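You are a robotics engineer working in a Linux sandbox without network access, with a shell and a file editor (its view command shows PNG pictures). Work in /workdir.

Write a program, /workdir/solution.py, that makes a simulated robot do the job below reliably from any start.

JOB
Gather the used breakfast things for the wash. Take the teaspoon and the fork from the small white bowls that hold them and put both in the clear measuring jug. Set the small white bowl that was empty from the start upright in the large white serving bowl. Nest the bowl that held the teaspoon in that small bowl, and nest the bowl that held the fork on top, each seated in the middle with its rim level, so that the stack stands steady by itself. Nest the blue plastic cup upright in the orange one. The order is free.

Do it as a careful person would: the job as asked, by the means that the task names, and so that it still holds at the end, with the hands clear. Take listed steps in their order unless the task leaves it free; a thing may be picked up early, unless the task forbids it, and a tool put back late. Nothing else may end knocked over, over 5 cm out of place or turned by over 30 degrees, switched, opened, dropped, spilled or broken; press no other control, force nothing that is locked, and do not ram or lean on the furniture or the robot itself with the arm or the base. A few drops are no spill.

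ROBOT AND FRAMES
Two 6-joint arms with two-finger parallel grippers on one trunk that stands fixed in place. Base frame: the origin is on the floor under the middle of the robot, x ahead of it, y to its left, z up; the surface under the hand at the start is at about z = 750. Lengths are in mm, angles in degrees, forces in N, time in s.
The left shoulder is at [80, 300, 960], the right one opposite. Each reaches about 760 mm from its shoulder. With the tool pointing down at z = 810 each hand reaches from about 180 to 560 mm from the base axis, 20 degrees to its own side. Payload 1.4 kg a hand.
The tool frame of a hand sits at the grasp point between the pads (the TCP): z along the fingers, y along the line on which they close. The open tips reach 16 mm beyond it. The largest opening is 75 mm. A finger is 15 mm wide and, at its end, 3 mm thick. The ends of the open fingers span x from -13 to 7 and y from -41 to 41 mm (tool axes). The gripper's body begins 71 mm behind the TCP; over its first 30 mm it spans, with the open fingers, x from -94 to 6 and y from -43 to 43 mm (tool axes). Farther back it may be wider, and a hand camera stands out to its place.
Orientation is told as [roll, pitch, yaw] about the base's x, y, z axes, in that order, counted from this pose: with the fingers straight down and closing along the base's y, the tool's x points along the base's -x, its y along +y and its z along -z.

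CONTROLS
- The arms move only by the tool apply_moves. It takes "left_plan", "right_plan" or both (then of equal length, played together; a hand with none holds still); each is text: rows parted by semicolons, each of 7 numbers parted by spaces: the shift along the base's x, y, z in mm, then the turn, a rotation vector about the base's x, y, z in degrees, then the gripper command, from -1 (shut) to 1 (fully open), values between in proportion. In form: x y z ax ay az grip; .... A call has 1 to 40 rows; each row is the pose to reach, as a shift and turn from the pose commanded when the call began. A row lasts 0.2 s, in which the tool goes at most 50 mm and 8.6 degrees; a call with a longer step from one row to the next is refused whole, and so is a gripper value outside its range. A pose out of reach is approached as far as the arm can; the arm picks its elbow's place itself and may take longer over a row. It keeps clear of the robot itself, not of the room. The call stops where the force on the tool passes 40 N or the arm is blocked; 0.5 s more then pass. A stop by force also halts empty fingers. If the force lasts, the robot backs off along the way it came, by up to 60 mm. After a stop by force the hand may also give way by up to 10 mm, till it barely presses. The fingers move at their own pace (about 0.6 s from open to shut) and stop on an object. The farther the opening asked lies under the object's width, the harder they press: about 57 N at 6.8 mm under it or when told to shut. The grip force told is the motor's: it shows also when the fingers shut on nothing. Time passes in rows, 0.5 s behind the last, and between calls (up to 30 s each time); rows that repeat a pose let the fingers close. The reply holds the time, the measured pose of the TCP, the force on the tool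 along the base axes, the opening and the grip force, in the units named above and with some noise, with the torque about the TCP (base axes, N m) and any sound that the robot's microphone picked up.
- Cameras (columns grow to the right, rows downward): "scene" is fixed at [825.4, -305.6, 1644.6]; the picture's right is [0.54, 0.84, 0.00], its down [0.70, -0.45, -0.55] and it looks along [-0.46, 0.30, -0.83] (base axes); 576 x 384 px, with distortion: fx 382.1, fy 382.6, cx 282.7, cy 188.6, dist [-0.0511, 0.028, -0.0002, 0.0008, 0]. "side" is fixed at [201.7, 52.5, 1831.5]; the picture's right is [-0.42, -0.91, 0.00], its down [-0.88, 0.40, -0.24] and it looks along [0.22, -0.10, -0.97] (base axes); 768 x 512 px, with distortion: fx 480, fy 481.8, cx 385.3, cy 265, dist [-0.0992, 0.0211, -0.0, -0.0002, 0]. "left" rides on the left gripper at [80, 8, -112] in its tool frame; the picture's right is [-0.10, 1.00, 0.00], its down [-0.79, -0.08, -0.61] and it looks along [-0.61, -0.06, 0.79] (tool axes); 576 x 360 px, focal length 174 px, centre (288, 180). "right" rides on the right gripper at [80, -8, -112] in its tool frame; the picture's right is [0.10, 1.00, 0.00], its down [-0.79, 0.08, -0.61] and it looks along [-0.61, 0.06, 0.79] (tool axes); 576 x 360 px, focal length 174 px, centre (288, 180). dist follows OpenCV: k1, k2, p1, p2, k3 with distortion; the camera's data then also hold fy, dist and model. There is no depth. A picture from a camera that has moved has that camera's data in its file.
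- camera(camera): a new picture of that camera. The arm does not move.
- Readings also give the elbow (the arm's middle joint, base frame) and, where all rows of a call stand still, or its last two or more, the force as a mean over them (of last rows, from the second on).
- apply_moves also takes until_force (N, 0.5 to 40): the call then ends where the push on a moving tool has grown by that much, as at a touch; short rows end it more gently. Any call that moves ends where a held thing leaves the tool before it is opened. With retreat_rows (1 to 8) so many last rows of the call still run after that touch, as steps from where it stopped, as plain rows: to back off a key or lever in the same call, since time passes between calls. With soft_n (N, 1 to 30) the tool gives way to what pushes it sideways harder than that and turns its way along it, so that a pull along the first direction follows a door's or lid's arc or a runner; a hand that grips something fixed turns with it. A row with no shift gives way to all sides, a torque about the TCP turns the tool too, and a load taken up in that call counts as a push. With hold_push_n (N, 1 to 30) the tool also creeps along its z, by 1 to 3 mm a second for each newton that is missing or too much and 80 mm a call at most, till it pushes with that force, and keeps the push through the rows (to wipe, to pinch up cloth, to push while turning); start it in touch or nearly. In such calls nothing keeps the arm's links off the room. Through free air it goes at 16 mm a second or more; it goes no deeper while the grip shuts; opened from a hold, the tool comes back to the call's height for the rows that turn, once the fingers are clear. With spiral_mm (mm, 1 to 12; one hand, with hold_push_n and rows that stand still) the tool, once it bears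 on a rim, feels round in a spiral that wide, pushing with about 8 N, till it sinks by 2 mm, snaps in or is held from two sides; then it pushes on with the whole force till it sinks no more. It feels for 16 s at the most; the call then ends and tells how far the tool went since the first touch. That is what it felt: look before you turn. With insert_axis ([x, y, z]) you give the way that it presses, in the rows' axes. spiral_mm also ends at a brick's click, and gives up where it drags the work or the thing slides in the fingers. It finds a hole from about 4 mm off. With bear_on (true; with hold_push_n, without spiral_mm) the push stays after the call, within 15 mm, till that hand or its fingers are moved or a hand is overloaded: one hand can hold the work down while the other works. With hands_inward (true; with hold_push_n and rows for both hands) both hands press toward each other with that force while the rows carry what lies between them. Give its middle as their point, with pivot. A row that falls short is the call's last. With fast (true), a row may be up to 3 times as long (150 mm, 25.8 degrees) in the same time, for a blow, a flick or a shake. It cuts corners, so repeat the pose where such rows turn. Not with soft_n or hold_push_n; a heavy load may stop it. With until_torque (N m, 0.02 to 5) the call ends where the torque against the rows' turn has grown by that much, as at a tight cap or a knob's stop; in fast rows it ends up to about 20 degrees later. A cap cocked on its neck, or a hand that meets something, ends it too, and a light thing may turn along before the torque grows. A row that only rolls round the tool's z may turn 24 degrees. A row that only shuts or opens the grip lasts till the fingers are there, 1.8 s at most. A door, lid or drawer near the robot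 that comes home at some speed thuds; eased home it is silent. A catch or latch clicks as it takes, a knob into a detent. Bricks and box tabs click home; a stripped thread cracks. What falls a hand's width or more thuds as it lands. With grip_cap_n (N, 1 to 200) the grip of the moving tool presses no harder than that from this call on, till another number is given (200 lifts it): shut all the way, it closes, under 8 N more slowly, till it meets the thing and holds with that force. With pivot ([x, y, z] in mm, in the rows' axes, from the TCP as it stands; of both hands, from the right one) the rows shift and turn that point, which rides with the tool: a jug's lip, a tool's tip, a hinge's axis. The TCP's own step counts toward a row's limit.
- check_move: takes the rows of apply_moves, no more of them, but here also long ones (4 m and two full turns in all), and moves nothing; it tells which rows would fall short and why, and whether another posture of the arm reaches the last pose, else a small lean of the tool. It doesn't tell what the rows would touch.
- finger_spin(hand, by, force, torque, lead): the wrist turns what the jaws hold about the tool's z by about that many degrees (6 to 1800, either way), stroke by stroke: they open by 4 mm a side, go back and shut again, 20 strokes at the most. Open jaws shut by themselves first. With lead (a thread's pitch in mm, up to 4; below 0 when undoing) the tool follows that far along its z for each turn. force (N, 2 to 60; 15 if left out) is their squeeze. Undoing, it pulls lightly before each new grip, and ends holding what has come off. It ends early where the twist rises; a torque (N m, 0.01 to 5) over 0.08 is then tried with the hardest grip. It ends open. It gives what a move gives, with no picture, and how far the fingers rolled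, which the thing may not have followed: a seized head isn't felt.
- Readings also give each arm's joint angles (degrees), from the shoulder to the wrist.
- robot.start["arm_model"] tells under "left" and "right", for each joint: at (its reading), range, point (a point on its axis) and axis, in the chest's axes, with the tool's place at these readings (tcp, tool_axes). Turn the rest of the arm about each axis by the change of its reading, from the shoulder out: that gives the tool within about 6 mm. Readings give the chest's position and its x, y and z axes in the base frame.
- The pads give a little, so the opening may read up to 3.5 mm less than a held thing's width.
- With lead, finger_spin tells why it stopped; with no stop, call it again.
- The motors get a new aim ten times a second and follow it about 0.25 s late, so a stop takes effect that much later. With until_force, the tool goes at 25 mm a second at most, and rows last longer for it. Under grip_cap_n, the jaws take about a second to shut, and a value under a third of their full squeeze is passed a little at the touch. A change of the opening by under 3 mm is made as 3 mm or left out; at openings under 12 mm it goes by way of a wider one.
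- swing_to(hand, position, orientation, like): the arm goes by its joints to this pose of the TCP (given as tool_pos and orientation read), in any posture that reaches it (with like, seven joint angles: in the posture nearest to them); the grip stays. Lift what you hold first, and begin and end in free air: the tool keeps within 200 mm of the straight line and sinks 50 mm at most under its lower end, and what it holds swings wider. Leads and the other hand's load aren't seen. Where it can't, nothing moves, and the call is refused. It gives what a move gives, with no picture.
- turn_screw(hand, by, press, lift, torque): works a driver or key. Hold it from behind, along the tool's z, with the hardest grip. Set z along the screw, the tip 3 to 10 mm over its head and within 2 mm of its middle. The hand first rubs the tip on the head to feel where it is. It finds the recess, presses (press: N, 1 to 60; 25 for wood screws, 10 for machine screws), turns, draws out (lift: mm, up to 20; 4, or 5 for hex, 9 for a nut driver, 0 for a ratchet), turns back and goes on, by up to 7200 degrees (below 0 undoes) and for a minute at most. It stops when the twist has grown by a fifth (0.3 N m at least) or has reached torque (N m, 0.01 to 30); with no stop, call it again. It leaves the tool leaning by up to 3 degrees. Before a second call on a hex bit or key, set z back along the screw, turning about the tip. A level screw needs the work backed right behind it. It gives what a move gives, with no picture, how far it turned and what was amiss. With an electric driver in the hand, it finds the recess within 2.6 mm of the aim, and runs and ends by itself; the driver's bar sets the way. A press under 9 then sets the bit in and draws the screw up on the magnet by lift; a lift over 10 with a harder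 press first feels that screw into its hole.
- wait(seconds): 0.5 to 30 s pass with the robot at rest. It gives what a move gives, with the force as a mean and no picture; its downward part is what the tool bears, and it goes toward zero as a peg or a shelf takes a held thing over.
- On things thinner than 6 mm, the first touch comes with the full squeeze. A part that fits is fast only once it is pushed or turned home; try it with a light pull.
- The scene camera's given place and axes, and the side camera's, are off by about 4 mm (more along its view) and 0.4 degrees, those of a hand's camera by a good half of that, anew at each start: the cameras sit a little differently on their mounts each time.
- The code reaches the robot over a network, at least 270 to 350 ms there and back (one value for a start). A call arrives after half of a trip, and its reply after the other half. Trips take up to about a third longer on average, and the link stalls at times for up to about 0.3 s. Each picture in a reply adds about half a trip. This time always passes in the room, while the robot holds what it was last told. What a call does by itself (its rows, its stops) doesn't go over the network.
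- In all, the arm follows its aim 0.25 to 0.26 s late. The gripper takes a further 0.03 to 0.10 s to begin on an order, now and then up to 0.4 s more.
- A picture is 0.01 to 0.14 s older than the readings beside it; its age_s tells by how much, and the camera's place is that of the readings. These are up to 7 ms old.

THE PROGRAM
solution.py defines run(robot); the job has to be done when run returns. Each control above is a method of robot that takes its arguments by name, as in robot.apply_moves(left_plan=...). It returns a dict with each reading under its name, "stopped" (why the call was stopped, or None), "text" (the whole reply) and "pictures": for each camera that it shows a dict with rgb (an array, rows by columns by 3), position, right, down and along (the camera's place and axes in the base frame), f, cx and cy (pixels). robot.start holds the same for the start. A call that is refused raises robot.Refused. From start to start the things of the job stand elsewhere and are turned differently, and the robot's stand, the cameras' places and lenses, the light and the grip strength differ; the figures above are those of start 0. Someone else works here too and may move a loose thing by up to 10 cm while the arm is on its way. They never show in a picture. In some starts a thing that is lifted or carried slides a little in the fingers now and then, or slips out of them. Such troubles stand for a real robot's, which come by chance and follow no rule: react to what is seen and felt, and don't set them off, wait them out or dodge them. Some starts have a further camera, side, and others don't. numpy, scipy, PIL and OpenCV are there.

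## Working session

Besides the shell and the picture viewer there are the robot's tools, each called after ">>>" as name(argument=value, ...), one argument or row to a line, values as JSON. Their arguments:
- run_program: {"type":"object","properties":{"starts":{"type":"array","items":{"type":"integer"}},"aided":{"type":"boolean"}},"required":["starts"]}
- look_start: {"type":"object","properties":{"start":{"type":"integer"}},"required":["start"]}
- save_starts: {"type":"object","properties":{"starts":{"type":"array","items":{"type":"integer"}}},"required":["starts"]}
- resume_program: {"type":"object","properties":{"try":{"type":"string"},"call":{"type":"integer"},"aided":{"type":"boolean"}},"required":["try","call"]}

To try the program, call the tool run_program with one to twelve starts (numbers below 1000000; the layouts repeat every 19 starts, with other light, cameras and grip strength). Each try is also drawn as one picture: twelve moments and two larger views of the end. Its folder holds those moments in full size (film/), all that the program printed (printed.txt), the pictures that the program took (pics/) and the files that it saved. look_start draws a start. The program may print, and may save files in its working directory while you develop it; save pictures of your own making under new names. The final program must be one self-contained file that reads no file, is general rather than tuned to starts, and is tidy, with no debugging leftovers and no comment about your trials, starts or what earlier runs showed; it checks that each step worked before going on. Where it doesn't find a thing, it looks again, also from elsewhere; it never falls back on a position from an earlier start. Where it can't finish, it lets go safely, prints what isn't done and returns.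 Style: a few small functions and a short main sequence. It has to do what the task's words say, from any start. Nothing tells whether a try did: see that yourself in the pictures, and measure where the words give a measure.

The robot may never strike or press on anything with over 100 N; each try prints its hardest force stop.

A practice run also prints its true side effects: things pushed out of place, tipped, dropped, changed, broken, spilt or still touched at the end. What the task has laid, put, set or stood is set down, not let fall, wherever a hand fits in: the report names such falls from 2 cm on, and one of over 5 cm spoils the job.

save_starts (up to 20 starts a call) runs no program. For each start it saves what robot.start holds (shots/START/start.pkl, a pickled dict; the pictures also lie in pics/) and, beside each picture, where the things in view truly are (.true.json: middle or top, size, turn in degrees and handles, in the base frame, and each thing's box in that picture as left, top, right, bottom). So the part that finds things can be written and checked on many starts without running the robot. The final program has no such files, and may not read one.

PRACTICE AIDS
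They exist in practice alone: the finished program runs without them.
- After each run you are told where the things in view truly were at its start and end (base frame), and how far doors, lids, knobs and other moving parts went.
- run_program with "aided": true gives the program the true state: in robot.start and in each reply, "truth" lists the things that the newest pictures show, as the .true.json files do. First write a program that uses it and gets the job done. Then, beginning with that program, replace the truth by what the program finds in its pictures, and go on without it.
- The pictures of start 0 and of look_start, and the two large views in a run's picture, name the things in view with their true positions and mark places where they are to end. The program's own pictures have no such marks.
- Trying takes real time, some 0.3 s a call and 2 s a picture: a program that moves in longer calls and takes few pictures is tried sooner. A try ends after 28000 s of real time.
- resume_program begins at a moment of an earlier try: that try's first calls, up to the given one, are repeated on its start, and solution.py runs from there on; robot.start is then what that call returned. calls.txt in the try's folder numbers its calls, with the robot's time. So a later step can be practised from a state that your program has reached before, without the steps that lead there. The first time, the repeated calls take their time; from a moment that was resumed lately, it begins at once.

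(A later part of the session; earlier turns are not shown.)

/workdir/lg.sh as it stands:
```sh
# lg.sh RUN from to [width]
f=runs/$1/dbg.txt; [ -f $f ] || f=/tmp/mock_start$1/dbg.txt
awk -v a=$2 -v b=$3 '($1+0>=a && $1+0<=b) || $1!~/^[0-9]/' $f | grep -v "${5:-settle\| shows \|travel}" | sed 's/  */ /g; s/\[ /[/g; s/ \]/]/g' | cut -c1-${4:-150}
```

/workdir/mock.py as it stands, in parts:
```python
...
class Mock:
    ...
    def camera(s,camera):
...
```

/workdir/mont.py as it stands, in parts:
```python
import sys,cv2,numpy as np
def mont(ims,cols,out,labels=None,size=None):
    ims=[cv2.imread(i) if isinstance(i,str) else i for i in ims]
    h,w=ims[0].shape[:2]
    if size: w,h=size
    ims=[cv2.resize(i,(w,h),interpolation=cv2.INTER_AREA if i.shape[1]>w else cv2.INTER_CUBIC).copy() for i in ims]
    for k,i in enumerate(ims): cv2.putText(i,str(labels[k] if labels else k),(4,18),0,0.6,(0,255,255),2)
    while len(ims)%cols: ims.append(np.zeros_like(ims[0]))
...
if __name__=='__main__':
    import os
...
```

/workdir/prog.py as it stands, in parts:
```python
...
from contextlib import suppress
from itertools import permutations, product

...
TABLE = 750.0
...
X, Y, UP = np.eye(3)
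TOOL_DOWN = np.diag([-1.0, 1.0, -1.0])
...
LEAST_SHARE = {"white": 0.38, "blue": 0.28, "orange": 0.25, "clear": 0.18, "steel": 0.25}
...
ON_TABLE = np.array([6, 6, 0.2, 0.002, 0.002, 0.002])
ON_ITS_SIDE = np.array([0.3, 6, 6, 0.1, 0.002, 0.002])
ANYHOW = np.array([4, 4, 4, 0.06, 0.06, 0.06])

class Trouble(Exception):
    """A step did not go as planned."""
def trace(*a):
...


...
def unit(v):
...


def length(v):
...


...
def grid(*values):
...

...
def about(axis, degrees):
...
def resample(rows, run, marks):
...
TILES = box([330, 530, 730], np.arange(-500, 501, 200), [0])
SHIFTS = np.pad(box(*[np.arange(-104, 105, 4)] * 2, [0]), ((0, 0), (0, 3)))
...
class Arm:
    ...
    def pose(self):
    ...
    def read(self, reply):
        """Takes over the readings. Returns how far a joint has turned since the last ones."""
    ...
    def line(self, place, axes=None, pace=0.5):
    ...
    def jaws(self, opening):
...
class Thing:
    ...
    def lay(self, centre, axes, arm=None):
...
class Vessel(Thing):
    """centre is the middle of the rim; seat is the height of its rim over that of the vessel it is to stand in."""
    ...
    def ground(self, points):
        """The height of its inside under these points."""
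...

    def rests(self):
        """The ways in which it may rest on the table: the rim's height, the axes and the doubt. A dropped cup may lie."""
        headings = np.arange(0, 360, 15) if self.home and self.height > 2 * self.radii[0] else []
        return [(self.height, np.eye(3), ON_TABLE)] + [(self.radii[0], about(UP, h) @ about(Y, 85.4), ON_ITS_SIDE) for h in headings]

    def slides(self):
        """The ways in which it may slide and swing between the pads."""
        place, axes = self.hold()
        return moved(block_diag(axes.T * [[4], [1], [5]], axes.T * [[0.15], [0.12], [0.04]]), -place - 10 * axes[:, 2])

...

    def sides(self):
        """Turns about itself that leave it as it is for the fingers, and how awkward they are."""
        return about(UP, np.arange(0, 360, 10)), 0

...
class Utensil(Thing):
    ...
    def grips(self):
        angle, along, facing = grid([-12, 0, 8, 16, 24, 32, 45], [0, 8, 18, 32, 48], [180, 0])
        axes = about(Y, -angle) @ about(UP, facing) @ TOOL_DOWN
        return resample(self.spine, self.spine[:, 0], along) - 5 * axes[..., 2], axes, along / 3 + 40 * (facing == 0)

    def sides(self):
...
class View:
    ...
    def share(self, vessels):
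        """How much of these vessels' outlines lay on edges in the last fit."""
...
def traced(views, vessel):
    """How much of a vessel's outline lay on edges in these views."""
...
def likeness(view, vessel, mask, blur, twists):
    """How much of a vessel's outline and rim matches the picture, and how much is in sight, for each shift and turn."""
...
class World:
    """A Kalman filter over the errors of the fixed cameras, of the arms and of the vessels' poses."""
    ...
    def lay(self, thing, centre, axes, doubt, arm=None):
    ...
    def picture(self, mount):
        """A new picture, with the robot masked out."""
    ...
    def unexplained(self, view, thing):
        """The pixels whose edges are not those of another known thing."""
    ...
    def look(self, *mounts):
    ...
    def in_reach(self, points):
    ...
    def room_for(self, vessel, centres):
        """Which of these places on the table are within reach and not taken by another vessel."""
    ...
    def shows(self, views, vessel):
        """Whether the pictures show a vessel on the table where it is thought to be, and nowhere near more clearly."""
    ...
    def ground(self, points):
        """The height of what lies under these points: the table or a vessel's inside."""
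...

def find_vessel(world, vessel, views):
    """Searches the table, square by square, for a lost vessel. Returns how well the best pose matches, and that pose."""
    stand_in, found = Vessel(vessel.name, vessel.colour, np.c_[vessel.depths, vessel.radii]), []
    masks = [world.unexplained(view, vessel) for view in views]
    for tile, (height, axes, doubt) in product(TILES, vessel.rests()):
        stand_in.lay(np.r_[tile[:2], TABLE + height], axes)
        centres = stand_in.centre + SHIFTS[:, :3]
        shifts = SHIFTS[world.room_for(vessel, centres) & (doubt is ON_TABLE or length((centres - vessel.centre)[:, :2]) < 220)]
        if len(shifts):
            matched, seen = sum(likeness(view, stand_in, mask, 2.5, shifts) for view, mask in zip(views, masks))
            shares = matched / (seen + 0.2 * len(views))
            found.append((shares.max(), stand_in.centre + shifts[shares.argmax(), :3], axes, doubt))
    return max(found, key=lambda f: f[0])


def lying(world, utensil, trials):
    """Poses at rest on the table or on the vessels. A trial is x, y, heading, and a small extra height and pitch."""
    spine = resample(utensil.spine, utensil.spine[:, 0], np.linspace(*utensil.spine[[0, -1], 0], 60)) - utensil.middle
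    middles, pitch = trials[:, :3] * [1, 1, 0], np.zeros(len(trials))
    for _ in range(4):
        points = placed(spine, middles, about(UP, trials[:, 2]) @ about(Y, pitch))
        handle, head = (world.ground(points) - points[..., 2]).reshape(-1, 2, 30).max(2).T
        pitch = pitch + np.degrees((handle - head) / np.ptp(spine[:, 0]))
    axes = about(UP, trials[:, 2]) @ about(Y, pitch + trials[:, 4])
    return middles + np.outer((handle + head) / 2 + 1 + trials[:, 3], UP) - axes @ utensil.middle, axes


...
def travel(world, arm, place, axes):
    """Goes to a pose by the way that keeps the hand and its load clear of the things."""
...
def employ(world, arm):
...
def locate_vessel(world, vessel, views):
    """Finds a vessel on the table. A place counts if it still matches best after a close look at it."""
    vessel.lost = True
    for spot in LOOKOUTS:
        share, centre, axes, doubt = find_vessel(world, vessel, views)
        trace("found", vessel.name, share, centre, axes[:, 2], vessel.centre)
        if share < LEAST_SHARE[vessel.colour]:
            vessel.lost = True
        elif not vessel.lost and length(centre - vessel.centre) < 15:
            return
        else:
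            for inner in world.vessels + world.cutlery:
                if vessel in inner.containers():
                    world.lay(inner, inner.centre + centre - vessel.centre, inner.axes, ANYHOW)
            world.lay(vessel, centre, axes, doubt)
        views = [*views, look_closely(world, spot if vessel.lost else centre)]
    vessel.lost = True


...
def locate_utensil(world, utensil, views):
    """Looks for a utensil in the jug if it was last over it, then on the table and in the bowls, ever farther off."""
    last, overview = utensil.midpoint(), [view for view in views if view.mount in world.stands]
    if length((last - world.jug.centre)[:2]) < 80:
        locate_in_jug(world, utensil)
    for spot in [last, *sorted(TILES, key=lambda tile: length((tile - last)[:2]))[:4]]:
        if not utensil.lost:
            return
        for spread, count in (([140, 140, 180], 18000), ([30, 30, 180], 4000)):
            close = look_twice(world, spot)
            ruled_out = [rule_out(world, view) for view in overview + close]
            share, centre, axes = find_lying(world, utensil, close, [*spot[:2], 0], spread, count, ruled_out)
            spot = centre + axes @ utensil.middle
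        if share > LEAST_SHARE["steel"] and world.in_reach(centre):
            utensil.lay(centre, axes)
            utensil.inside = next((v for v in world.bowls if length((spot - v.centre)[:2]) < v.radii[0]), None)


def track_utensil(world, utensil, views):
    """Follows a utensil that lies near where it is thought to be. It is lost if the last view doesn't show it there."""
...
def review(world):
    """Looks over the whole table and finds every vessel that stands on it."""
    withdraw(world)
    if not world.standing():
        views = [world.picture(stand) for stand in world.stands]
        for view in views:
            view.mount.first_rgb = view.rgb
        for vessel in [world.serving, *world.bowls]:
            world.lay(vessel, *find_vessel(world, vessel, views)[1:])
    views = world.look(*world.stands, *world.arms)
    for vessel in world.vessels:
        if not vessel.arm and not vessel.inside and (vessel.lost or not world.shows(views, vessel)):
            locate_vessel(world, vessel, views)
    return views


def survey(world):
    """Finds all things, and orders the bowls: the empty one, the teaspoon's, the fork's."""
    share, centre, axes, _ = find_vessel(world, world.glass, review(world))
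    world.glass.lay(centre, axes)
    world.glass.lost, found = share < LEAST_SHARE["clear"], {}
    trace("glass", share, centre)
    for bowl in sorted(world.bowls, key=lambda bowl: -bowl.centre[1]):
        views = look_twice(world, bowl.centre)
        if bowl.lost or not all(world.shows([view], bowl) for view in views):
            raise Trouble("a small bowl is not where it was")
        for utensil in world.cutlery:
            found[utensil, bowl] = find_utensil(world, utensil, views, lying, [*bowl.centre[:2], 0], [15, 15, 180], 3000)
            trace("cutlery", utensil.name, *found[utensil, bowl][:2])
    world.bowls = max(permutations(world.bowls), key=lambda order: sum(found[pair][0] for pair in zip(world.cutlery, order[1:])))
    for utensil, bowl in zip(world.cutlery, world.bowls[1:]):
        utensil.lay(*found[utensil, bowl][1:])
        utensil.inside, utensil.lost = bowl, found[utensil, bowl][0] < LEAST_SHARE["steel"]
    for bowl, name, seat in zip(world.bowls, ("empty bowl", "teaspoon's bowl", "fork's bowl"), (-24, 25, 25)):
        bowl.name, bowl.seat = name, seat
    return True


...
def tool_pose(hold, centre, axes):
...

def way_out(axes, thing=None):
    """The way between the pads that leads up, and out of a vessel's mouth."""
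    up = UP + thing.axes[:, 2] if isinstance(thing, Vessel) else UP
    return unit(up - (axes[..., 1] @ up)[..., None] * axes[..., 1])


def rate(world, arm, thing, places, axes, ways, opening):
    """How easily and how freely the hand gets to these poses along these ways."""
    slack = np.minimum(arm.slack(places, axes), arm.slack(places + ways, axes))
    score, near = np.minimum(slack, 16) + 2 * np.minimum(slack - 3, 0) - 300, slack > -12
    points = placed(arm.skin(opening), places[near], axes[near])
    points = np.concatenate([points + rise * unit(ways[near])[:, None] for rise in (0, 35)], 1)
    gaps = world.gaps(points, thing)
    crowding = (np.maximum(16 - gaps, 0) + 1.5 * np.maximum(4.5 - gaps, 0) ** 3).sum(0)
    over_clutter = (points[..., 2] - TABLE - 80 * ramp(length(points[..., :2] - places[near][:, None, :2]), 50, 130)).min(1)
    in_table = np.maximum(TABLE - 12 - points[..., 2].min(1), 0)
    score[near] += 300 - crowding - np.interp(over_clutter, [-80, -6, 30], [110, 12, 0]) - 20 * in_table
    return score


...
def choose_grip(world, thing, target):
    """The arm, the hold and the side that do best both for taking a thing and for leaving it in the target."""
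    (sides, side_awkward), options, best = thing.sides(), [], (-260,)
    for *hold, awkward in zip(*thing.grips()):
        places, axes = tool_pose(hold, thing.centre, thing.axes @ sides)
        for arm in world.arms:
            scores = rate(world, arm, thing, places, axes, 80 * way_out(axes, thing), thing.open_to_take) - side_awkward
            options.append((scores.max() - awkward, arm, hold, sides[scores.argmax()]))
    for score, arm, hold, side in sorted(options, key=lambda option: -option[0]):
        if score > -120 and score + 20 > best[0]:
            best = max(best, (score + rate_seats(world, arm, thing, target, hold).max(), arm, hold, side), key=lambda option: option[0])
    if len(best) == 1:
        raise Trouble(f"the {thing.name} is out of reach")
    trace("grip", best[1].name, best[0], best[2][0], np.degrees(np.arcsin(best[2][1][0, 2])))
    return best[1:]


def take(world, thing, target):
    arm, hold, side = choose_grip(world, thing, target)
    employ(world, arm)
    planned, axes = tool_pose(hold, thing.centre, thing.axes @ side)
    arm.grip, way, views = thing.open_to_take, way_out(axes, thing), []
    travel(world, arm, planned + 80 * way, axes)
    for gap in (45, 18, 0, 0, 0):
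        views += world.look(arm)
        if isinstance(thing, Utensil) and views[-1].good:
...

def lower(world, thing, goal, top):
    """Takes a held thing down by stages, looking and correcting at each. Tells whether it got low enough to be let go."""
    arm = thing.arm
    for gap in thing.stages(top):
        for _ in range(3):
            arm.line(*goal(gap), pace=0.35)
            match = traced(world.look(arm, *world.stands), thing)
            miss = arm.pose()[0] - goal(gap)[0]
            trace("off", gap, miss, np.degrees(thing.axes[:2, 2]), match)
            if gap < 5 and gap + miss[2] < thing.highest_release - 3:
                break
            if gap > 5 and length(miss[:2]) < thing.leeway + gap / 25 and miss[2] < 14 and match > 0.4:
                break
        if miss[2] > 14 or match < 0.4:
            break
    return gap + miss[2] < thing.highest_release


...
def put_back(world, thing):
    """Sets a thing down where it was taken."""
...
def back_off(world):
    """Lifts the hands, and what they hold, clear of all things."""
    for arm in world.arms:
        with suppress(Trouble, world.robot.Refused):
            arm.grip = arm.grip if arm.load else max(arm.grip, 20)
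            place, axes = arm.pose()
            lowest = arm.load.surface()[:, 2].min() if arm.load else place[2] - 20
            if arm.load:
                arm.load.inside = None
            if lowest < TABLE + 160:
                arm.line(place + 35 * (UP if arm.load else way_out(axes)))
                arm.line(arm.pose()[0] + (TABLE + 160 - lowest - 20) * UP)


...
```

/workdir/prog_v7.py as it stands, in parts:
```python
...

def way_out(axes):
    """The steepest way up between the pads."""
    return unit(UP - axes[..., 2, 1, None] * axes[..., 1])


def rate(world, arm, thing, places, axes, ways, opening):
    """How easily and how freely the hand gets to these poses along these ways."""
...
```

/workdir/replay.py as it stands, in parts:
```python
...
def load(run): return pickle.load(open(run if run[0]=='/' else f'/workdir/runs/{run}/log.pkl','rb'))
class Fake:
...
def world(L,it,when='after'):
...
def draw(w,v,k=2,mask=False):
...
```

```bash
cd /workdir && cp prog.py prog_v9.py && python3 - <<'EOF'
s=open('prog.py').read()
def rep(old,new,n=1):
    global s
    assert s.count(old)==n,(s.count(old),old); s=s.replace(old,new)
def between(a,b,new):
    global s
    i=s.index(a); j=s.index(b,i); s=s[:i]+new+s[j:]
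rep("ON_ITS_SIDE = np.array([0.3, 6, 6, 0.1, 0.002, 0.002])\n","")
rep("from itertools import permutations, product","from itertools import permutations")
between("    def rests(self):","    def slides(self):","")
between('''        angle, along, facing = grid(''',"    def sides(self):\n        roll",'''        angle, along = grid([-12, 0, 8, 16, 24, 32, 45], [0, 8, 18, 32])
        axes = about(Y, -angle) @ about(UP, 180) @ TOOL_DOWN
        return resample(self.spine, self.spine[:, 0], along) - 5 * axes[..., 2], axes, along / 3

''')
between("def find_vessel(","def lying(",'''def find_vessel(world, vessel, views):
    """Searches the table, square by square, for a lost vessel. Returns how well the best pose matches, and that pose."""
    stand_in, found = Vessel(vessel.name, vessel.colour, np.c_[vessel.depths, vessel.radii]), []
    masks = [world.unexplained(view, vessel) for view in views]
    for tile in TILES:
        stand_in.lay(tile + (TABLE + vessel.height) * UP, np.eye(3))
        shifts = SHIFTS[world.room_for(vessel, stand_in.centre + SHIFTS[:, :3])]
        if len(shifts):
            matched, seen = sum(likeness(view, stand_in, mask, 2.5, shifts) for view, mask in zip(views, masks))
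            shares = matched / (seen + 0.2 * len(views))
            found.append((shares.max(), stand_in.centre + shifts[shares.argmax(), :3], np.eye(3)))
    return max(found, key=lambda result: result[0])


''')
rep("share, centre, axes, doubt = find_vessel(world, vessel, views)","share, centre, axes = find_vessel(world, vessel, views)")
rep("world.lay(vessel, centre, axes, doubt)","world.lay(vessel, centre, axes, ON_TABLE)")
rep("world.lay(vessel, *find_vessel(world, vessel, views)[1:])","world.lay(vessel, *find_vessel(world, vessel, views)[1:], ON_TABLE)")
rep("share, centre, axes, _ = find_vessel(world, world.glass","share, centre, axes = find_vessel(world, world.glass")
between("def way_out(","def rate(",'''def way_out(axes):
    """The way between the pads that leads up."""
    return unit(UP - axes[..., 2, 1, None] * axes[..., 1])


''')
rep("way_out(axes, thing)","way_out(axes)",3)
rep('if share > LEAST_SHARE["steel"] and world.in_reach(centre):','if share > 0.3 and world.in_reach(centre):')
between("def take(","def lower(",'''def approach(world, arm, thing, hold, side):
    """Brings the open fingers round a thing by stages, following it with the hand's camera."""
    planned, axes = tool_pose(hold, thing.centre, thing.axes @ side)
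    vessel = thing if isinstance(thing, Vessel) else thing.inside
    arm.grip, way, views = thing.open_to_take, way_out(axes), []
    travel(world, arm, planned + 80 * way, axes)
    for gap in (45, 18, 0, 0, 0):
        views += world.look(arm)
        if isinstance(thing, Utensil) and views[-1].good:
            track_utensil(world, thing, [view for view in views if view.good] + views[-1:])
        place, axes = tool_pose(hold, thing.centre, thing.axes @ side)
        if thing.lost or length(place - planned) > 25 or vessel and not world.shows(views[-1:], vessel):
            raise Trouble(f"the {thing.name} is not where it was")
        if isinstance(thing, Utensil):
            tips = place + 16 * axes[:, 2]
            place[2] += max(0, world.ground(tips) - 3 - tips[2])
        if length(arm.pose()[0] - place) < 3.5:
            break
        arm.line(place + gap * way, axes)
        trace("to", gap, arm.pose()[0] - place - gap * way)
        if length(arm.pose()[0] - place - gap * way) > 14:
            raise Trouble(f"the hand does not get to the {thing.name}")
    trace("at", arm.pose()[0] - place)


def lift(world, arm, thing, hold):
    """Shuts the fingers and lifts the thing. A vessel that slides in them is set down again."""
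    arm.jaws(0)
    place, axes = arm.pose()
    world.lay(thing, place - axes @ hold[1].T @ hold[0], axes @ hold[1].T, ANYHOW, arm)
    thing.inside, thing.taken_from, thing.home = None, thing.inside, (thing.centre, thing.axes)
    arm.line(place + 45 * UP)
    if isinstance(thing, Vessel):
        match = traced(world.look(arm, *world.stands), thing)
        slid, swung = (thing.hold()[0] - hold[0])[2], np.degrees(length(thing.axes[:, 2] - thing.home[1][:, 2]))
        trace("lifted", match, thing.hold()[0] - hold[0], swung)
        if match < 0.4 or slid > 8 or swung > 13:
            put_back(world, thing)
            raise Trouble(f"the {thing.name} slid in the fingers")
    arm.line(arm.pose()[0] + 40 * UP)


def take(world, thing, target):
    arm, hold, side = choose_grip(world, thing, target)
    employ(world, arm)
    approach(world, arm, thing, hold, side)
    lift(world, arm, thing, hold)


''')
open('prog.py','w').write(s)
EOF
cat > sab.py <<'EOF'
SKIP=[]
E='empty bowl'; T="teaspoon's bowl"
SAB={87:[(E,-70,0,115,0,0,'t')],
88:[(E,-115,0,115,0,0,'t')],
89:[(E,-150,10,115,0,0,'t')],
90:[(T,-35,-35,66,0,0,'t')],
91:[(T,-65,-65,66,0,0,'t')],
92:[(T,-100,-95,66,0,0,'t')]}
ONLY={87:[E],88:[E],89:[E],90:['teaspoon',E,T],91:['teaspoon',E,T],92:['teaspoon',E,T]}
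EOF
python3 -c "import prog"; python3 -m pyflakes prog.py 2>&1 | head -3
```

```text
python3.13: No module named pyflakes
```

>>> run_program(
  starts=[87,88,89,90,91,92],
  aided=true,
)

```text
start 87: the program ran to its end; ended at 284 s after 154 calls; force stops 0; side effects: none; picture: runs/034_start87/film.png
truly, at the start (base frame, mm): teaspoon middle [430.0, -21.0, 814.0], turned -90.0 degrees; measuring jug middle [610.0, -95.0, 822.0], turned -90.0 degrees; fork middle [450.0, -230.0, 828.0], turned -90.0 degrees; cereal bowl middle [430.0, 190.0, 784.0], turned -90.0 degrees; serving bowl middle [650.0, 200.0, 800.0], turned -90.0 degrees; cereal bowl middle [430.0, -20.0, 784.0], turned -90.0 degrees; cereal bowl top [430.0, 190.0, 758.0], turned -90.0 degrees; cereal bowl middle [450.0, -230.0, 784.0], turned -90.0 degrees; bowl top [430.0, -20.0, 758.0], turned -90.0 degrees; plastic cup middle [570.0, -454.0, 800.0], turned 86.0 degrees; plastic beaker top [641.0, -236.0, 754.0], turned -89.0 degrees; plastic cup middle [641.0, -236.0, 800.0], turned -89.0 degrees; tumbler middle [660.0, -525.0, 796.0], turned -90.0 degrees; tumbler middle [672.0, -618.0, 796.0], turned -90.0 degrees
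truly, at the end (base frame, mm): teaspoon middle [430.0, -21.0, 814.0], turned -90.0 degrees; measuring jug middle [610.0, -95.0, 822.0], turned -90.0 degrees; fork middle [450.0, -230.0, 828.0], turned -90.0 degrees; cereal bowl middle [641.0, 191.0, 792.0], turned -62.0 degrees; serving bowl middle [650.0, 200.0, 800.0], turned -90.0 degrees; cereal bowl middle [430.0, -20.0, 784.0], turned -90.0 degrees; cereal bowl top [641.0, 191.0, 766.0], turned -62.0 degrees; cereal bowl middle [450.0, -230.0, 784.0], turned -90.0 degrees; bowl top [430.0, -20.0, 758.0], turned -90.0 degrees; plastic cup middle [570.0, -454.0, 800.0], turned 86.0 degrees; plastic beaker top [641.0, -236.0, 754.0], turned -89.0 degrees
calls 154 BAD 0 stops 0 | 76  empty bowl slid in the fingers 118  empty bowl is not in the fingers

start 88: the program ran to its end; ended at 207 s after 108 calls; force stops 0; side effects: cereal bowl was dropped, not set down; picture: runs/034_start88/film.png
truly, at the start (base frame, mm): teaspoon middle [430.0, -21.0, 814.0], turned -90.0 degrees; measuring jug middle [642.0, -111.0, 822.0], turned 171.0 degrees; fork middle [450.0, -230.0, 828.0], turned -90.0 degrees; cereal bowl middle [430.0, 190.0, 784.0], turned -90.0 degrees; serving bowl middle [650.0, 200.0, 800.0], turned -90.0 degrees; cereal bowl middle [430.0, -20.0, 784.0], turned -90.0 degrees; cereal bowl top [430.0, 190.0, 758.0], turned -90.0 degrees; cereal bowl middle [450.0, -230.0, 784.0], turned -90.0 degrees; bowl top [430.0, -20.0, 758.0], turned -90.0 degrees; plastic cup middle [583.0, -243.0, 800.0], turned -15.0 degrees; plastic beaker top [711.0, -272.0, 754.0], turned 96.0 degrees; plastic cup middle [711.0, -272.0, 800.0], turned 96.0 degrees; tumbler middle [660.0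, -525.0, 796.0], turned -90.0 degrees; tumbler middle [672.0, -618.0, 796.0], turned -90.0 degrees
truly, at the end (base frame, mm): teaspoon middle [430.0, -21.0, 814.0], turned -90.0 degrees; measuring jug middle [642.0, -111.0, 822.0], turned 171.0 degrees; fork middle [450.0, -230.0, 828.0], turned -90.0 degrees; cereal bowl middle [660.0, 201.0, 792.0], turned -14.0 degrees; serving bowl middle [650.0, 200.0, 800.0], turned -90.0 degrees; cereal bowl middle [430.0, -20.0, 784.0], turned -90.0 degrees; cereal bowl top [660.0, 201.0, 766.0], turned -14.0 degrees; cereal bowl middle [450.0, -230.0, 784.0], turned -90.0 degrees; bowl top [430.0, -20.0, 758.0], turned -90.0 degrees; plastic cup middle [583.0, -243.0, 800.0], turned -15.0 degrees; plastic beaker top [711.0, -272.0, 754.0], turned 96.0 degrees
calls 108 BAD 0 stops 0 | 74  empty bowl is not in the fingers

start 89: the program ran to its end; ended at 823 s after 431 calls; force stops 0; side effects: none; picture: runs/034_start89/film.png
truly, at the start (base frame, mm): teaspoon middle [330.0, -71.0, 814.0], turned -90.0 degrees; measuring jug middle [494.0, -94.0, 822.0], turned 80.0 degrees; fork middle [350.0, -280.0, 828.0], turned -90.0 degrees; cereal bowl middle [330.0, 140.0, 784.0], turned -90.0 degrees; serving bowl middle [550.0, 150.0, 800.0], turned -90.0 degrees; cereal bowl middle [330.0, -70.0, 784.0], turned -90.0 degrees; cereal bowl top [330.0, 140.0, 758.0], turned -90.0 degrees; cereal bowl middle [350.0, -280.0, 784.0], turned -90.0 degrees; bowl top [330.0, -70.0, 758.0], turned -90.0 degrees; plastic cup middle [581.0, -390.0, 800.0], turned -116.0 degrees; plastic beaker top [498.0, -270.0, 754.0], turned 40.0 degrees; plastic cup middle [498.0, -270.0, 800.0], turned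 40.0 degrees; tumbler middle [560.0, -575.0, 796.0], turned -90.0 degrees; hanging loop middle [704.0, -104.0, 753.0]; microfibre cloth middle [665.0, -36.0, 768.0], its own corners [[556.0, -4.0, 755.0], [665.0, -40.0, 753.0], [713.0, -77.0, 753.0], [667.0, -40.0, 791.0]], 31% lying open; tumbler middle [572.0, -668.0, 796.0], turned -90.0 degrees
truly, at the end (base frame, mm): teaspoon middle [330.0, -71.0, 814.0], turned -90.0 degrees; measuring jug middle [494.0, -94.0, 822.0], turned 80.0 degrees; fork middle [350.0, -280.0, 828.0], turned -90.0 degrees; cereal bowl middle [633.0, -249.0, 784.0], turned 161.0 degrees; serving bowl middle [550.0, 150.0, 800.0], turned -90.0 degrees; cereal bowl middle [330.0, -70.0, 784.0], turned -90.0 degrees; cereal bowl top [633.0, -249.0, 758.0], turned 161.0 degrees; cereal bowl middle [350.0, -280.0, 784.0], turned -90.0 degrees; bowl top [330.0, -70.0, 758.0], turned -90.0 degrees; plastic cup middle [578.0, -391.0, 800.0], turned -109.0 degrees; plastic beaker top [463.0, -268.0, 754.0], turned 33.0 degrees; plastic cup middle [463.0, -268.0, 800.0], turned 33.0 degrees
/workdir/prog.py:747: RuntimeWarning: divide by zero encountered in scalar divide
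  trace("shows", vessel.name, shares[0], seen[0], shares.max() / shares[0])
Not done: the empty bowl into the serving bowl.
Not done: the teaspoon's bowl into the empty bowl.
Not done: the fork's bowl into the teaspoon's bowl.
calls 431 BAD 32 stops 0 | 84  empty bowl is not in the fingers 127  empty bowl is not to be seen 167  serving bowl is not where it was 181  serving bowl is not where it was 195  serving bowl is not where it was 209  serving bowl is not where it was 235  empty bowl is not where it was 2

start 90: the program ran to its end; ended at 501 s after 315 calls; force stops 0; side effects: none; picture: runs/034_start90/film.png
truly, at the start (base frame, mm): teaspoon middle [430.0, -21.0, 814.0], turned -90.0 degrees; measuring jug middle [605.0, -87.0, 822.0], turned -88.0 degrees; fork middle [450.0, -230.0, 828.0], turned -90.0 degrees; cereal bowl middle [430.0, 190.0, 784.0], turned -90.0 degrees; serving bowl middle [650.0, 200.0, 800.0], turned -90.0 degrees; cereal bowl middle [430.0, -20.0, 784.0], turned -90.0 degrees; cereal bowl top [430.0, 190.0, 758.0], turned -90.0 degrees; cereal bowl middle [450.0, -230.0, 784.0], turned -90.0 degrees; bowl top [430.0, -20.0, 758.0], turned -90.0 degrees; plastic cup middle [622.0, -251.0, 800.0], turned 93.0 degrees; plastic beaker top [719.0, -242.0, 754.0], turned -180.0 degrees; plastic cup middle [719.0, -242.0, 800.0], turned -180.0 degrees; tumbler middle [660.0, -525.0, 796.0], turned -90.0 degrees; tumbler middle [672.0, -618.0, 796.0], turned -90.0 degrees
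truly, at the end (base frame, mm): teaspoon middle [618.0, -60.0, 815.0], turned -178.0 degrees; measuring jug middle [605.0, -87.0, 822.0], turned -89.0 degrees; fork middle [450.0, -230.0, 828.0], turned -90.0 degrees; cereal bowl middle [646.0, 207.0, 792.0], turned -90.0 degrees; serving bowl middle [650.0, 200.0, 800.0], turned -90.0 degrees; cereal bowl middle [648.0, 208.0, 817.0], turned -16.0 degrees; cereal bowl top [646.0, 207.0, 766.0], turned -90.0 degrees; cereal bowl middle [450.0, -230.0, 784.0], turned -90.0 degrees; bowl top [648.0, 208.0, 791.0], turned -16.0 degrees; plastic cup middle [622.0, -251.0, 800.0], turned 93.0 degrees; plastic beaker top [719.0, -242.0, 754.0], turned -180.0 degrees
calls 315 BAD 0 stops 0 | 218  teaspoon's bowl is not in the fingers

start 91: the program ran to its end; ended at 1198 s after 623 calls; force stops 0; side effects: bowl tipped; picture: runs/034_start91/film.png
truly, at the start (base frame, mm): teaspoon middle [430.0, 79.0, 814.0], turned -90.0 degrees; measuring jug middle [581.0, 54.0, 822.0], turned 91.0 degrees; fork middle [450.0, -130.0, 828.0], turned -90.0 degrees; cereal bowl middle [430.0, 290.0, 784.0], turned -90.0 degrees; serving bowl middle [650.0, 300.0, 800.0], turned -90.0 degrees; cereal bowl middle [430.0, 80.0, 784.0], turned -90.0 degrees; cereal bowl top [430.0, 290.0, 758.0], turned -90.0 degrees; cereal bowl middle [450.0, -130.0, 784.0], turned -90.0 degrees; bowl top [430.0, 80.0, 758.0], turned -90.0 degrees; plastic cup middle [655.0, -310.0, 800.0], turned 22.0 degrees; plastic beaker top [656.0, -207.0, 754.0], turned 94.0 degrees; plastic cup middle [656.0, -207.0, 800.0], turned 94.0 degrees; tumbler middle [660.0, -425.0, 796.0], turned -90.0 degrees; tumbler middle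 [672.0, -518.0, 796.0], turned -90.0 degrees; microfibre cloth middle [765.0, 114.0, 768.0], its own corners [[656.0, 146.0, 755.0], [765.0, 110.0, 753.0], [813.0, 73.0, 753.0], [767.0, 110.0, 791.0]], 31% lying open
truly, at the end (base frame, mm): teaspoon middle [583.0, 35.0, 805.0], turned 162.0 degrees; measuring jug middle [581.0, 54.0, 822.0], turned 91.0 degrees; fork middle [450.0, -130.0, 828.0], turned -90.0 degrees; cereal bowl middle [651.0, 302.0, 792.0], turned -90.0 degrees; serving bowl middle [650.0, 300.0, 800.0], turned -90.0 degrees; cereal bowl middle [579.0, 252.0, 869.0], turned 2.0 degrees; cereal bowl top [651.0, 302.0, 766.0], turned -90.0 degrees; cereal bowl middle [450.0, -130.0, 784.0], turned -90.0 degrees; bowl top [566.0, 243.0, 849.0], turned 2.0 degrees; plastic cup middle [655.0, -310.0, 800.0], turned 22.0 degrees; plastic beaker top [656.0, -207.0, 754.0], turned 94.0 degrees
Not done: the teaspoon's bowl into the empty bowl.
Not done: the fork's bowl into the teaspoon's bowl.
calls 623 BAD 1 stops 0 | 197  teaspoon's bowl is not in the fingers 235  teaspoon's bowl is not to be seen 273  teaspoon's bowl is not to be seen 311  teaspoon's bowl is not to be seen 350  teaspoon's bowl is not to be seen 389  teaspoon's bowl is not to be seen 427  teaspoon's bowl i

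start 92: the program ran to its end; ended at 1165 s after 623 calls; force stops 0; side effects: bowl tipped; picture: runs/034_start92/film.png
truly, at the start (base frame, mm): teaspoon middle [430.0, 79.0, 814.0], turned -90.0 degrees; measuring jug middle [610.0, 5.0, 822.0], turned -90.0 degrees; fork middle [450.0, -130.0, 828.0], turned -90.0 degrees; cereal bowl middle [430.0, 290.0, 784.0], turned -90.0 degrees; serving bowl middle [650.0, 300.0, 800.0], turned -90.0 degrees; cereal bowl middle [430.0, 80.0, 784.0], turned -90.0 degrees; cereal bowl top [430.0, 290.0, 758.0], turned -90.0 degrees; cereal bowl middle [450.0, -130.0, 784.0], turned -90.0 degrees; bowl top [430.0, 80.0, 758.0], turned -90.0 degrees; plastic cup middle [702.0, -280.0, 800.0], turned -138.0 degrees; plastic beaker top [690.0, -132.0, 754.0], turned -89.0 degrees; tumbler middle [660.0, -425.0, 796.0], turned -90.0 degrees; plastic cup middle [690.0, -132.0, 800.0], turned -89.0 degrees; tumbler middle [672.0, -518.0, 796.0], turned -90.0 degrees; microfibre cloth middle [765.0, 114.0, 768.0], its own corners [[656.0, 146.0, 755.0], [765.0, 110.0, 753.0], [813.0, 73.0, 753.0], [767.0, 110.0, 791.0]], 31% lying open
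truly, at the end (base frame, mm): teaspoon middle [612.0, 18.0, 805.0], turned 158.0 degrees; measuring jug middle [610.0, 5.0, 822.0], turned -90.0 degrees; fork middle [450.0, -130.0, 828.0], turned -90.0 degrees; cereal bowl middle [650.0, 303.0, 792.0], turned -15.0 degrees; serving bowl middle [650.0, 300.0, 800.0], turned -90.0 degrees; cereal bowl middle [560.0, 150.0, 798.0], turned -33.0 degrees; cereal bowl top [650.0, 303.0, 766.0], turned -15.0 degrees; cereal bowl middle [450.0, -130.0, 784.0], turned -90.0 degrees; bowl top [567.0, 165.0, 778.0], turned -33.0 degrees; plastic cup middle [702.0, -280.0, 800.0], turned -138.0 degrees; plastic beaker top [690.0, -132.0, 754.0], turned -89.0 degrees
Not done: the teaspoon's bowl into the empty bowl.
Not done: the fork's bowl into the teaspoon's bowl.
calls 623 BAD 0 stops 0 | 199  teaspoon's bowl is not in the fingers 238  teaspoon's bowl is not to be seen 276  teaspoon's bowl is not to be seen 314  teaspoon's bowl is not to be seen 352  teaspoon's bowl is not to be seen 390  teaspoon's bowl is not to be seen 429  teaspoon's bowl i
```

```bash
cd /workdir; for r in 034_start87 034_start88 034_start90 031_start73 031_start74; do echo $r; grep -h "SABO\|fallen\|TROUBLE\| grip \| end " runs/$r/dbg.txt | sed -n '/SABO/,$p' | head -7 | cut -c1-70 | tr '\n' ';'; echo; done; ./lg.sh 034_start89 84 170 150 "settle\| shows \|closely\|state\|moving\|travel\|STEP\|look [lr]" | sed 's/\([0-9][0-9][0-9]\)\.[0-9]*/\1/g' | cut -c1-130; for s in 91 92; do grep " T " runs/034_start$s/dbg.txt | awk '$1>196 && $1<210' | cut -c1-150; done
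```

```text
034_start87
114 SABOTAGE empty bowl -70 0 115 0 0 t;118 TROUBLE the empty bowl is not in the fingers;152 fallen 0.94 [ -9.3  -9.3 -24.9] [0. 0. 1.];
034_start88
70 SABOTAGE empty bowl -115 0 115 0 0 t;74 TROUBLE the empty bowl is not in the fingers;106 fallen 0.91 [  9.4   1.1 -24.8] [0. 0. 1.];
034_start90
214 SABOTAGE teaspoon's bowl -35 -35 66 0 0 t;218 TROUBLE the teaspoon's bowl is not in the fingers;253 fallen 0.90 [-2.9  0.5 27.3] [0.1 0.1 1. ];253 grip left -51.4 [74.8  1.  -5.3] -12.9;309 end [ 0.2  1.3 25.5] [0.2 0.3];
031_start73
204 SABOTAGE empty bowl 25 15 70 0 0 t;208 TROUBLE the empty bowl is not in the fingers;240 fallen 0.94 [ 12.    9.1 -24.5];240 grip left -3.5 [75.9 -0.8 -1.9] -16.7;289 end [  0.8  -1.  -24.6] [-0.5  0.2];297 grip left 12.4 [75.9  0.8 -1.9] -16.7;323 SABOTAGE teaspoon's bowl 18 -10 25 0 0 t;
031_start74
260 SABOTAGE teaspoon's bowl -25 10 55 0 10 t;264 TROUBLE the teaspoon's bowl is not in the fingers;296 fallen 0.78 [-5.   1.2 30.2];296 grip left -94.3 [75.3 -1.6 -3.7] -14.7;348 end [-0.3 -0.2 24.9] [-0.2  0.2];356 grip left 12.4 [75.9  0.8 -1.9] -16.7;387 SABOTAGE fork's bowl 12 12 60 0 -10 t;
84 TROUBLE the empty bowl is not in the fingers
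87 T cerea[582,-282,784] y160 t0 z750 plast[580,-390,800] y-114 t0 z750 plast[473,-270,800] y28 t0 z750
89 look sc 0.65 le 0.63 ri 0.65
89 found empty bowl 0.35 [578 -272 817] [0. 0. 1.] [608 -273 1012]
92 found empty bowl 0.35 [582 -276 817] [0. 0. 1.] [608 -273 1012]
97 found empty bowl 0.35 [582 -276 817] [0. 0. 1.] [608 -273 1012]
100 found empty bowl 0.35 [582 -276 817] [0. 0. 1.] [608 -273 1012]
105 found empty bowl 0.37 [582 -276 817] [0. 0. 1.] [608 -273 1012]
110 found empty bowl 0.37 [586 -276 817] [0. 0. 1.] [608 -273 1012]
113 found orange cup 0.37 [470 -264 850] [0. 0. 1.] [496 -264 850]
118 found orange cup 0.40 [470 -264 850] [0. 0. 1.] [472 -264 850]
121 look sc 0.73 le 0.69 ri 0.75
121 fallen 0.45 [8.3 -13.2 -15.9] [-0.1 -0. 1.]
124 look sc 0.74 le 0.69 ri 0.75
124 fallen 0.45 [9. -14. -15.7] [-0.1 -0. 1.]
127 look sc 0.74 le 0.68 ri 0.73
127 fallen 0.42 [8.8 -14.2 -15.5] [-0.1 -0. 1.]
127 TROUBLE the empty bowl is not to be seen
132 look sc 0.72 le 0.64 ri 0.73
132 found empty bowl 0.37 [578 -276 817] [0. 0. 1.] [749 -292 833]
135 found empty bowl 0.39 [578 -276 817] [0. 0. 1.] [749 -292 833]
138 found empty bowl 0.43 [582 -276 817] [0. 0. 1.] [580 -276 817]
138 grip right -61.6 [75.3 -1.6 -3.7] -14.7
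143 to 45 [-5.5 0.9 -5.9]
146 to 18 [-0.6 0.4 -3.]
149 to 0 [-2.7 -0.4 -2.4]
152 to 0 [3.8 -0.1 2.8]
155 to 0 [-2. -1.4 1.2]
155 at [-2. -1.4 1.2]
159 T cerea[563,-285,808] y161 t4 z767 plast[578,-393,801] y-109 t2 z749 plast[459,-268,801] y29 t2 z749
160 lifted 0.50 [-1. -1. 2.7] 6.1
162 seat 22 -33.3
165 T cerea[727,-280,894] y152 t2 z857 plast[578,-391,800] y-109 t0 z750 plast[463,-268,800] y33 t0 z750
167 look sc 0.69 h0.81 le 0.73 h0.50 ri 0.76 h0.76
167 TROUBLE the serving bowl is not where it was
200       T cerea[579,252,869] y2 t37 z782
202       T cerea[560,150,798] y-33 t38 z717
```

```bash
cd /workdir && python3 - <<'EOF'
import replay as R, numpy as np
from mont import mont
ims=[];lab=[]
for run,c in (('034_start91',204),('034_start92',206),('034_start89',92)):
    L=R.load(run); it=min((it for it in L['items'] if len(it['views'])>2),key=lambda it:abs(it['call']-c)); w,views=R.world(L,it)
    for v in views[:3]: ims.append(R.draw(w,v)); lab.append(f"{run[-2:]} {it['call']} {v.mount.name}")
mont(ims,3,'viz/a.png',lab,(500,312))
EOF
```

```text
(no output)
```

View /workdir/viz/a.png

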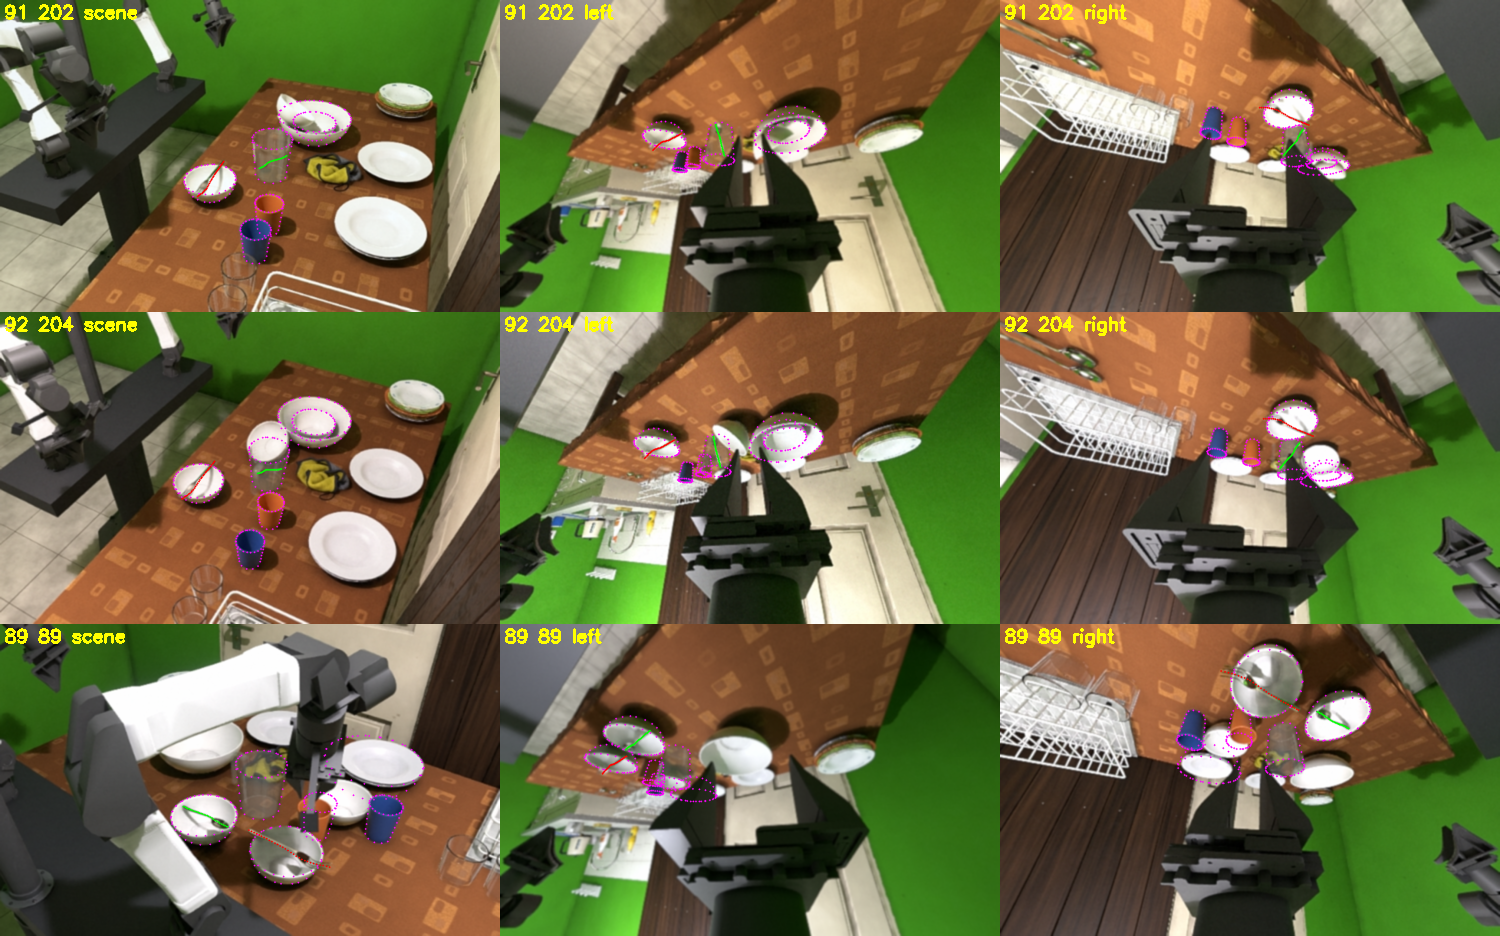

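```bash
cd /workdir; cat > an59.py <<'EOF'
# first search on logged parked pictures
import replay as R, prog as P, numpy as np, glob, sys, cv2, pickle
from multiprocessing import Pool
def setup(d,side):
    L=R.load(d); it=L['items'][0]
    if side and not L['side']: return None
    L['side']=side; w=P.World(R.Fake(L))
    for a,(q,o,seen) in zip(w.arms,it['before']['arms']): a.q,a.opening=q,o
    w.robot.pics={v['cam']:dict(v['pic'],rgb=cv2.imdecode(v['pic']['rgb'],1)) for v in it['views']}
    truth={(t['name'],tuple(t['centre'])) for i in L['items'][:6] for v in i['views'] for t in v['truth']}|{(t['name'],tuple(t['centre'])) for t in L['start']['truth'] if 'centre' in t}
    return w,truth
def tiles(world,vessel,views):
    stand_in, found = P.Vessel(vessel.name, vessel.colour, np.c_[vessel.depths, vessel.radii]), []
    masks = [world.unexplained(view, vessel) for view in views]
    for tile in P.TILES:
        stand_in.lay(tile + (P.TABLE + vessel.height) * P.UP, np.eye(3))
        shifts = P.SHIFTS[world.room_for(vessel, stand_in.centre + P.SHIFTS[:, :3])]
        if len(shifts):
            matched, seen = sum(P.likeness(view, stand_in, mask, 2.5, shifts) for view, mask in zip(views, masks))
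            found.append(np.c_[matched / (seen + 0.2 * len(views)), stand_in.centre + shifts[:, :3]])
    return np.vstack(found)
def margin(f,pts,r=30):
    d=np.min([P.length(f[:,1:3]-np.array(p)[:2]) for p in pts],0)
    return f[d<r,0].max() if (d<r).any() else 0, f[d>70,0].max()
def job(d):
    w,truth=setup(d,False); out={}
    T=lambda n:[c for m,c in truth if m==n]
    views=[w.picture(s) for s in w.stands]
    out['serv1']=margin(tiles(w,w.serving,views),T('serving bowl'))
    f=tiles(w,w.bowls[0],views); out['bowl1']=(min(margin(f,[c])[0] for c in T('cereal bowl')),margin(f,T('cereal bowl'))[1])
    for b in w.bowls: w.lay(b,*P.find_vessel(w,b,views)[1:],P.ON_TABLE)
    views=w.look(*w.stands,*w.arms); out['good']=[round(v.share(w.bowls),2) for v in views]
    out['serv3']=margin(tiles(w,w.serving,views),T('serving bowl'))
    return d,out
if __name__=='__main__':
    ds={}
    for d in sorted(glob.glob('runs/0[23]*_start*/log.pkl')):
        if int(d[5:8])>=21: ds[int(d.split('start')[1].split('/')[0])]=d.split('/')[1]
    res=Pool(2).map(job,list(ds.values())); pickle.dump(res,open('an59.pkl','wb')); print(len(res))
    for k in ('serv1','bowl1','serv3'):
        print(k,[(d.split('start')[1],round(float(o[k][0]),2),round(float(o[k][1]),2)) for d,o in sorted(res,key=lambda r:r[1][k][0]-r[1][k][1])[:8]])
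    print([(d.split('start')[1],o['good']) for d,o in sorted(res,key=lambda r:min(r[1]['good']))[:6]])
EOF
time OMP_NUM_THREADS=1 python3 an59.py
```

```text
77
serv1 [('89', 0.05, 0.39), ('43', 0.64, 0.31), ('57', 0.64, 0.29), ('76', 0.76, 0.41), ('9', 0.65, 0.28), ('13', 0.67, 0.29), ('70', 0.66, 0.28), ('65', 0.66, 0.28)]
bowl1 [('89', 0.0, 0.33), ('79', 0.45, 0.35), ('57', 0.5, 0.38), ('10', 0.48, 0.29), ('88', 0.49, 0.3), ('23', 0.57, 0.34), ('76', 0.65, 0.42), ('77', 0.5, 0.27)]
serv3 [('89', 0.46, 0.34), ('65', 0.54, 0.25), ('46', 0.58, 0.28), ('8', 0.6, 0.3), ('13', 0.57, 0.26), ('51', 0.58, 0.27), ('70', 0.55, 0.24), ('84', 0.57, 0.24)]
[('89', [0.66, 0.89, 0.88]), ('17', [0.8, 0.91, 0.93]), ('9', [0.83, 0.91, 0.94]), ('65', [0.84, 0.93, 0.96]), ('69', [0.84, 0.92, 0.93]), ('6', [0.85, 0.92, 0.96])]
real	2m50.867s
user	5m25.413s
sys	0m3.136s
```

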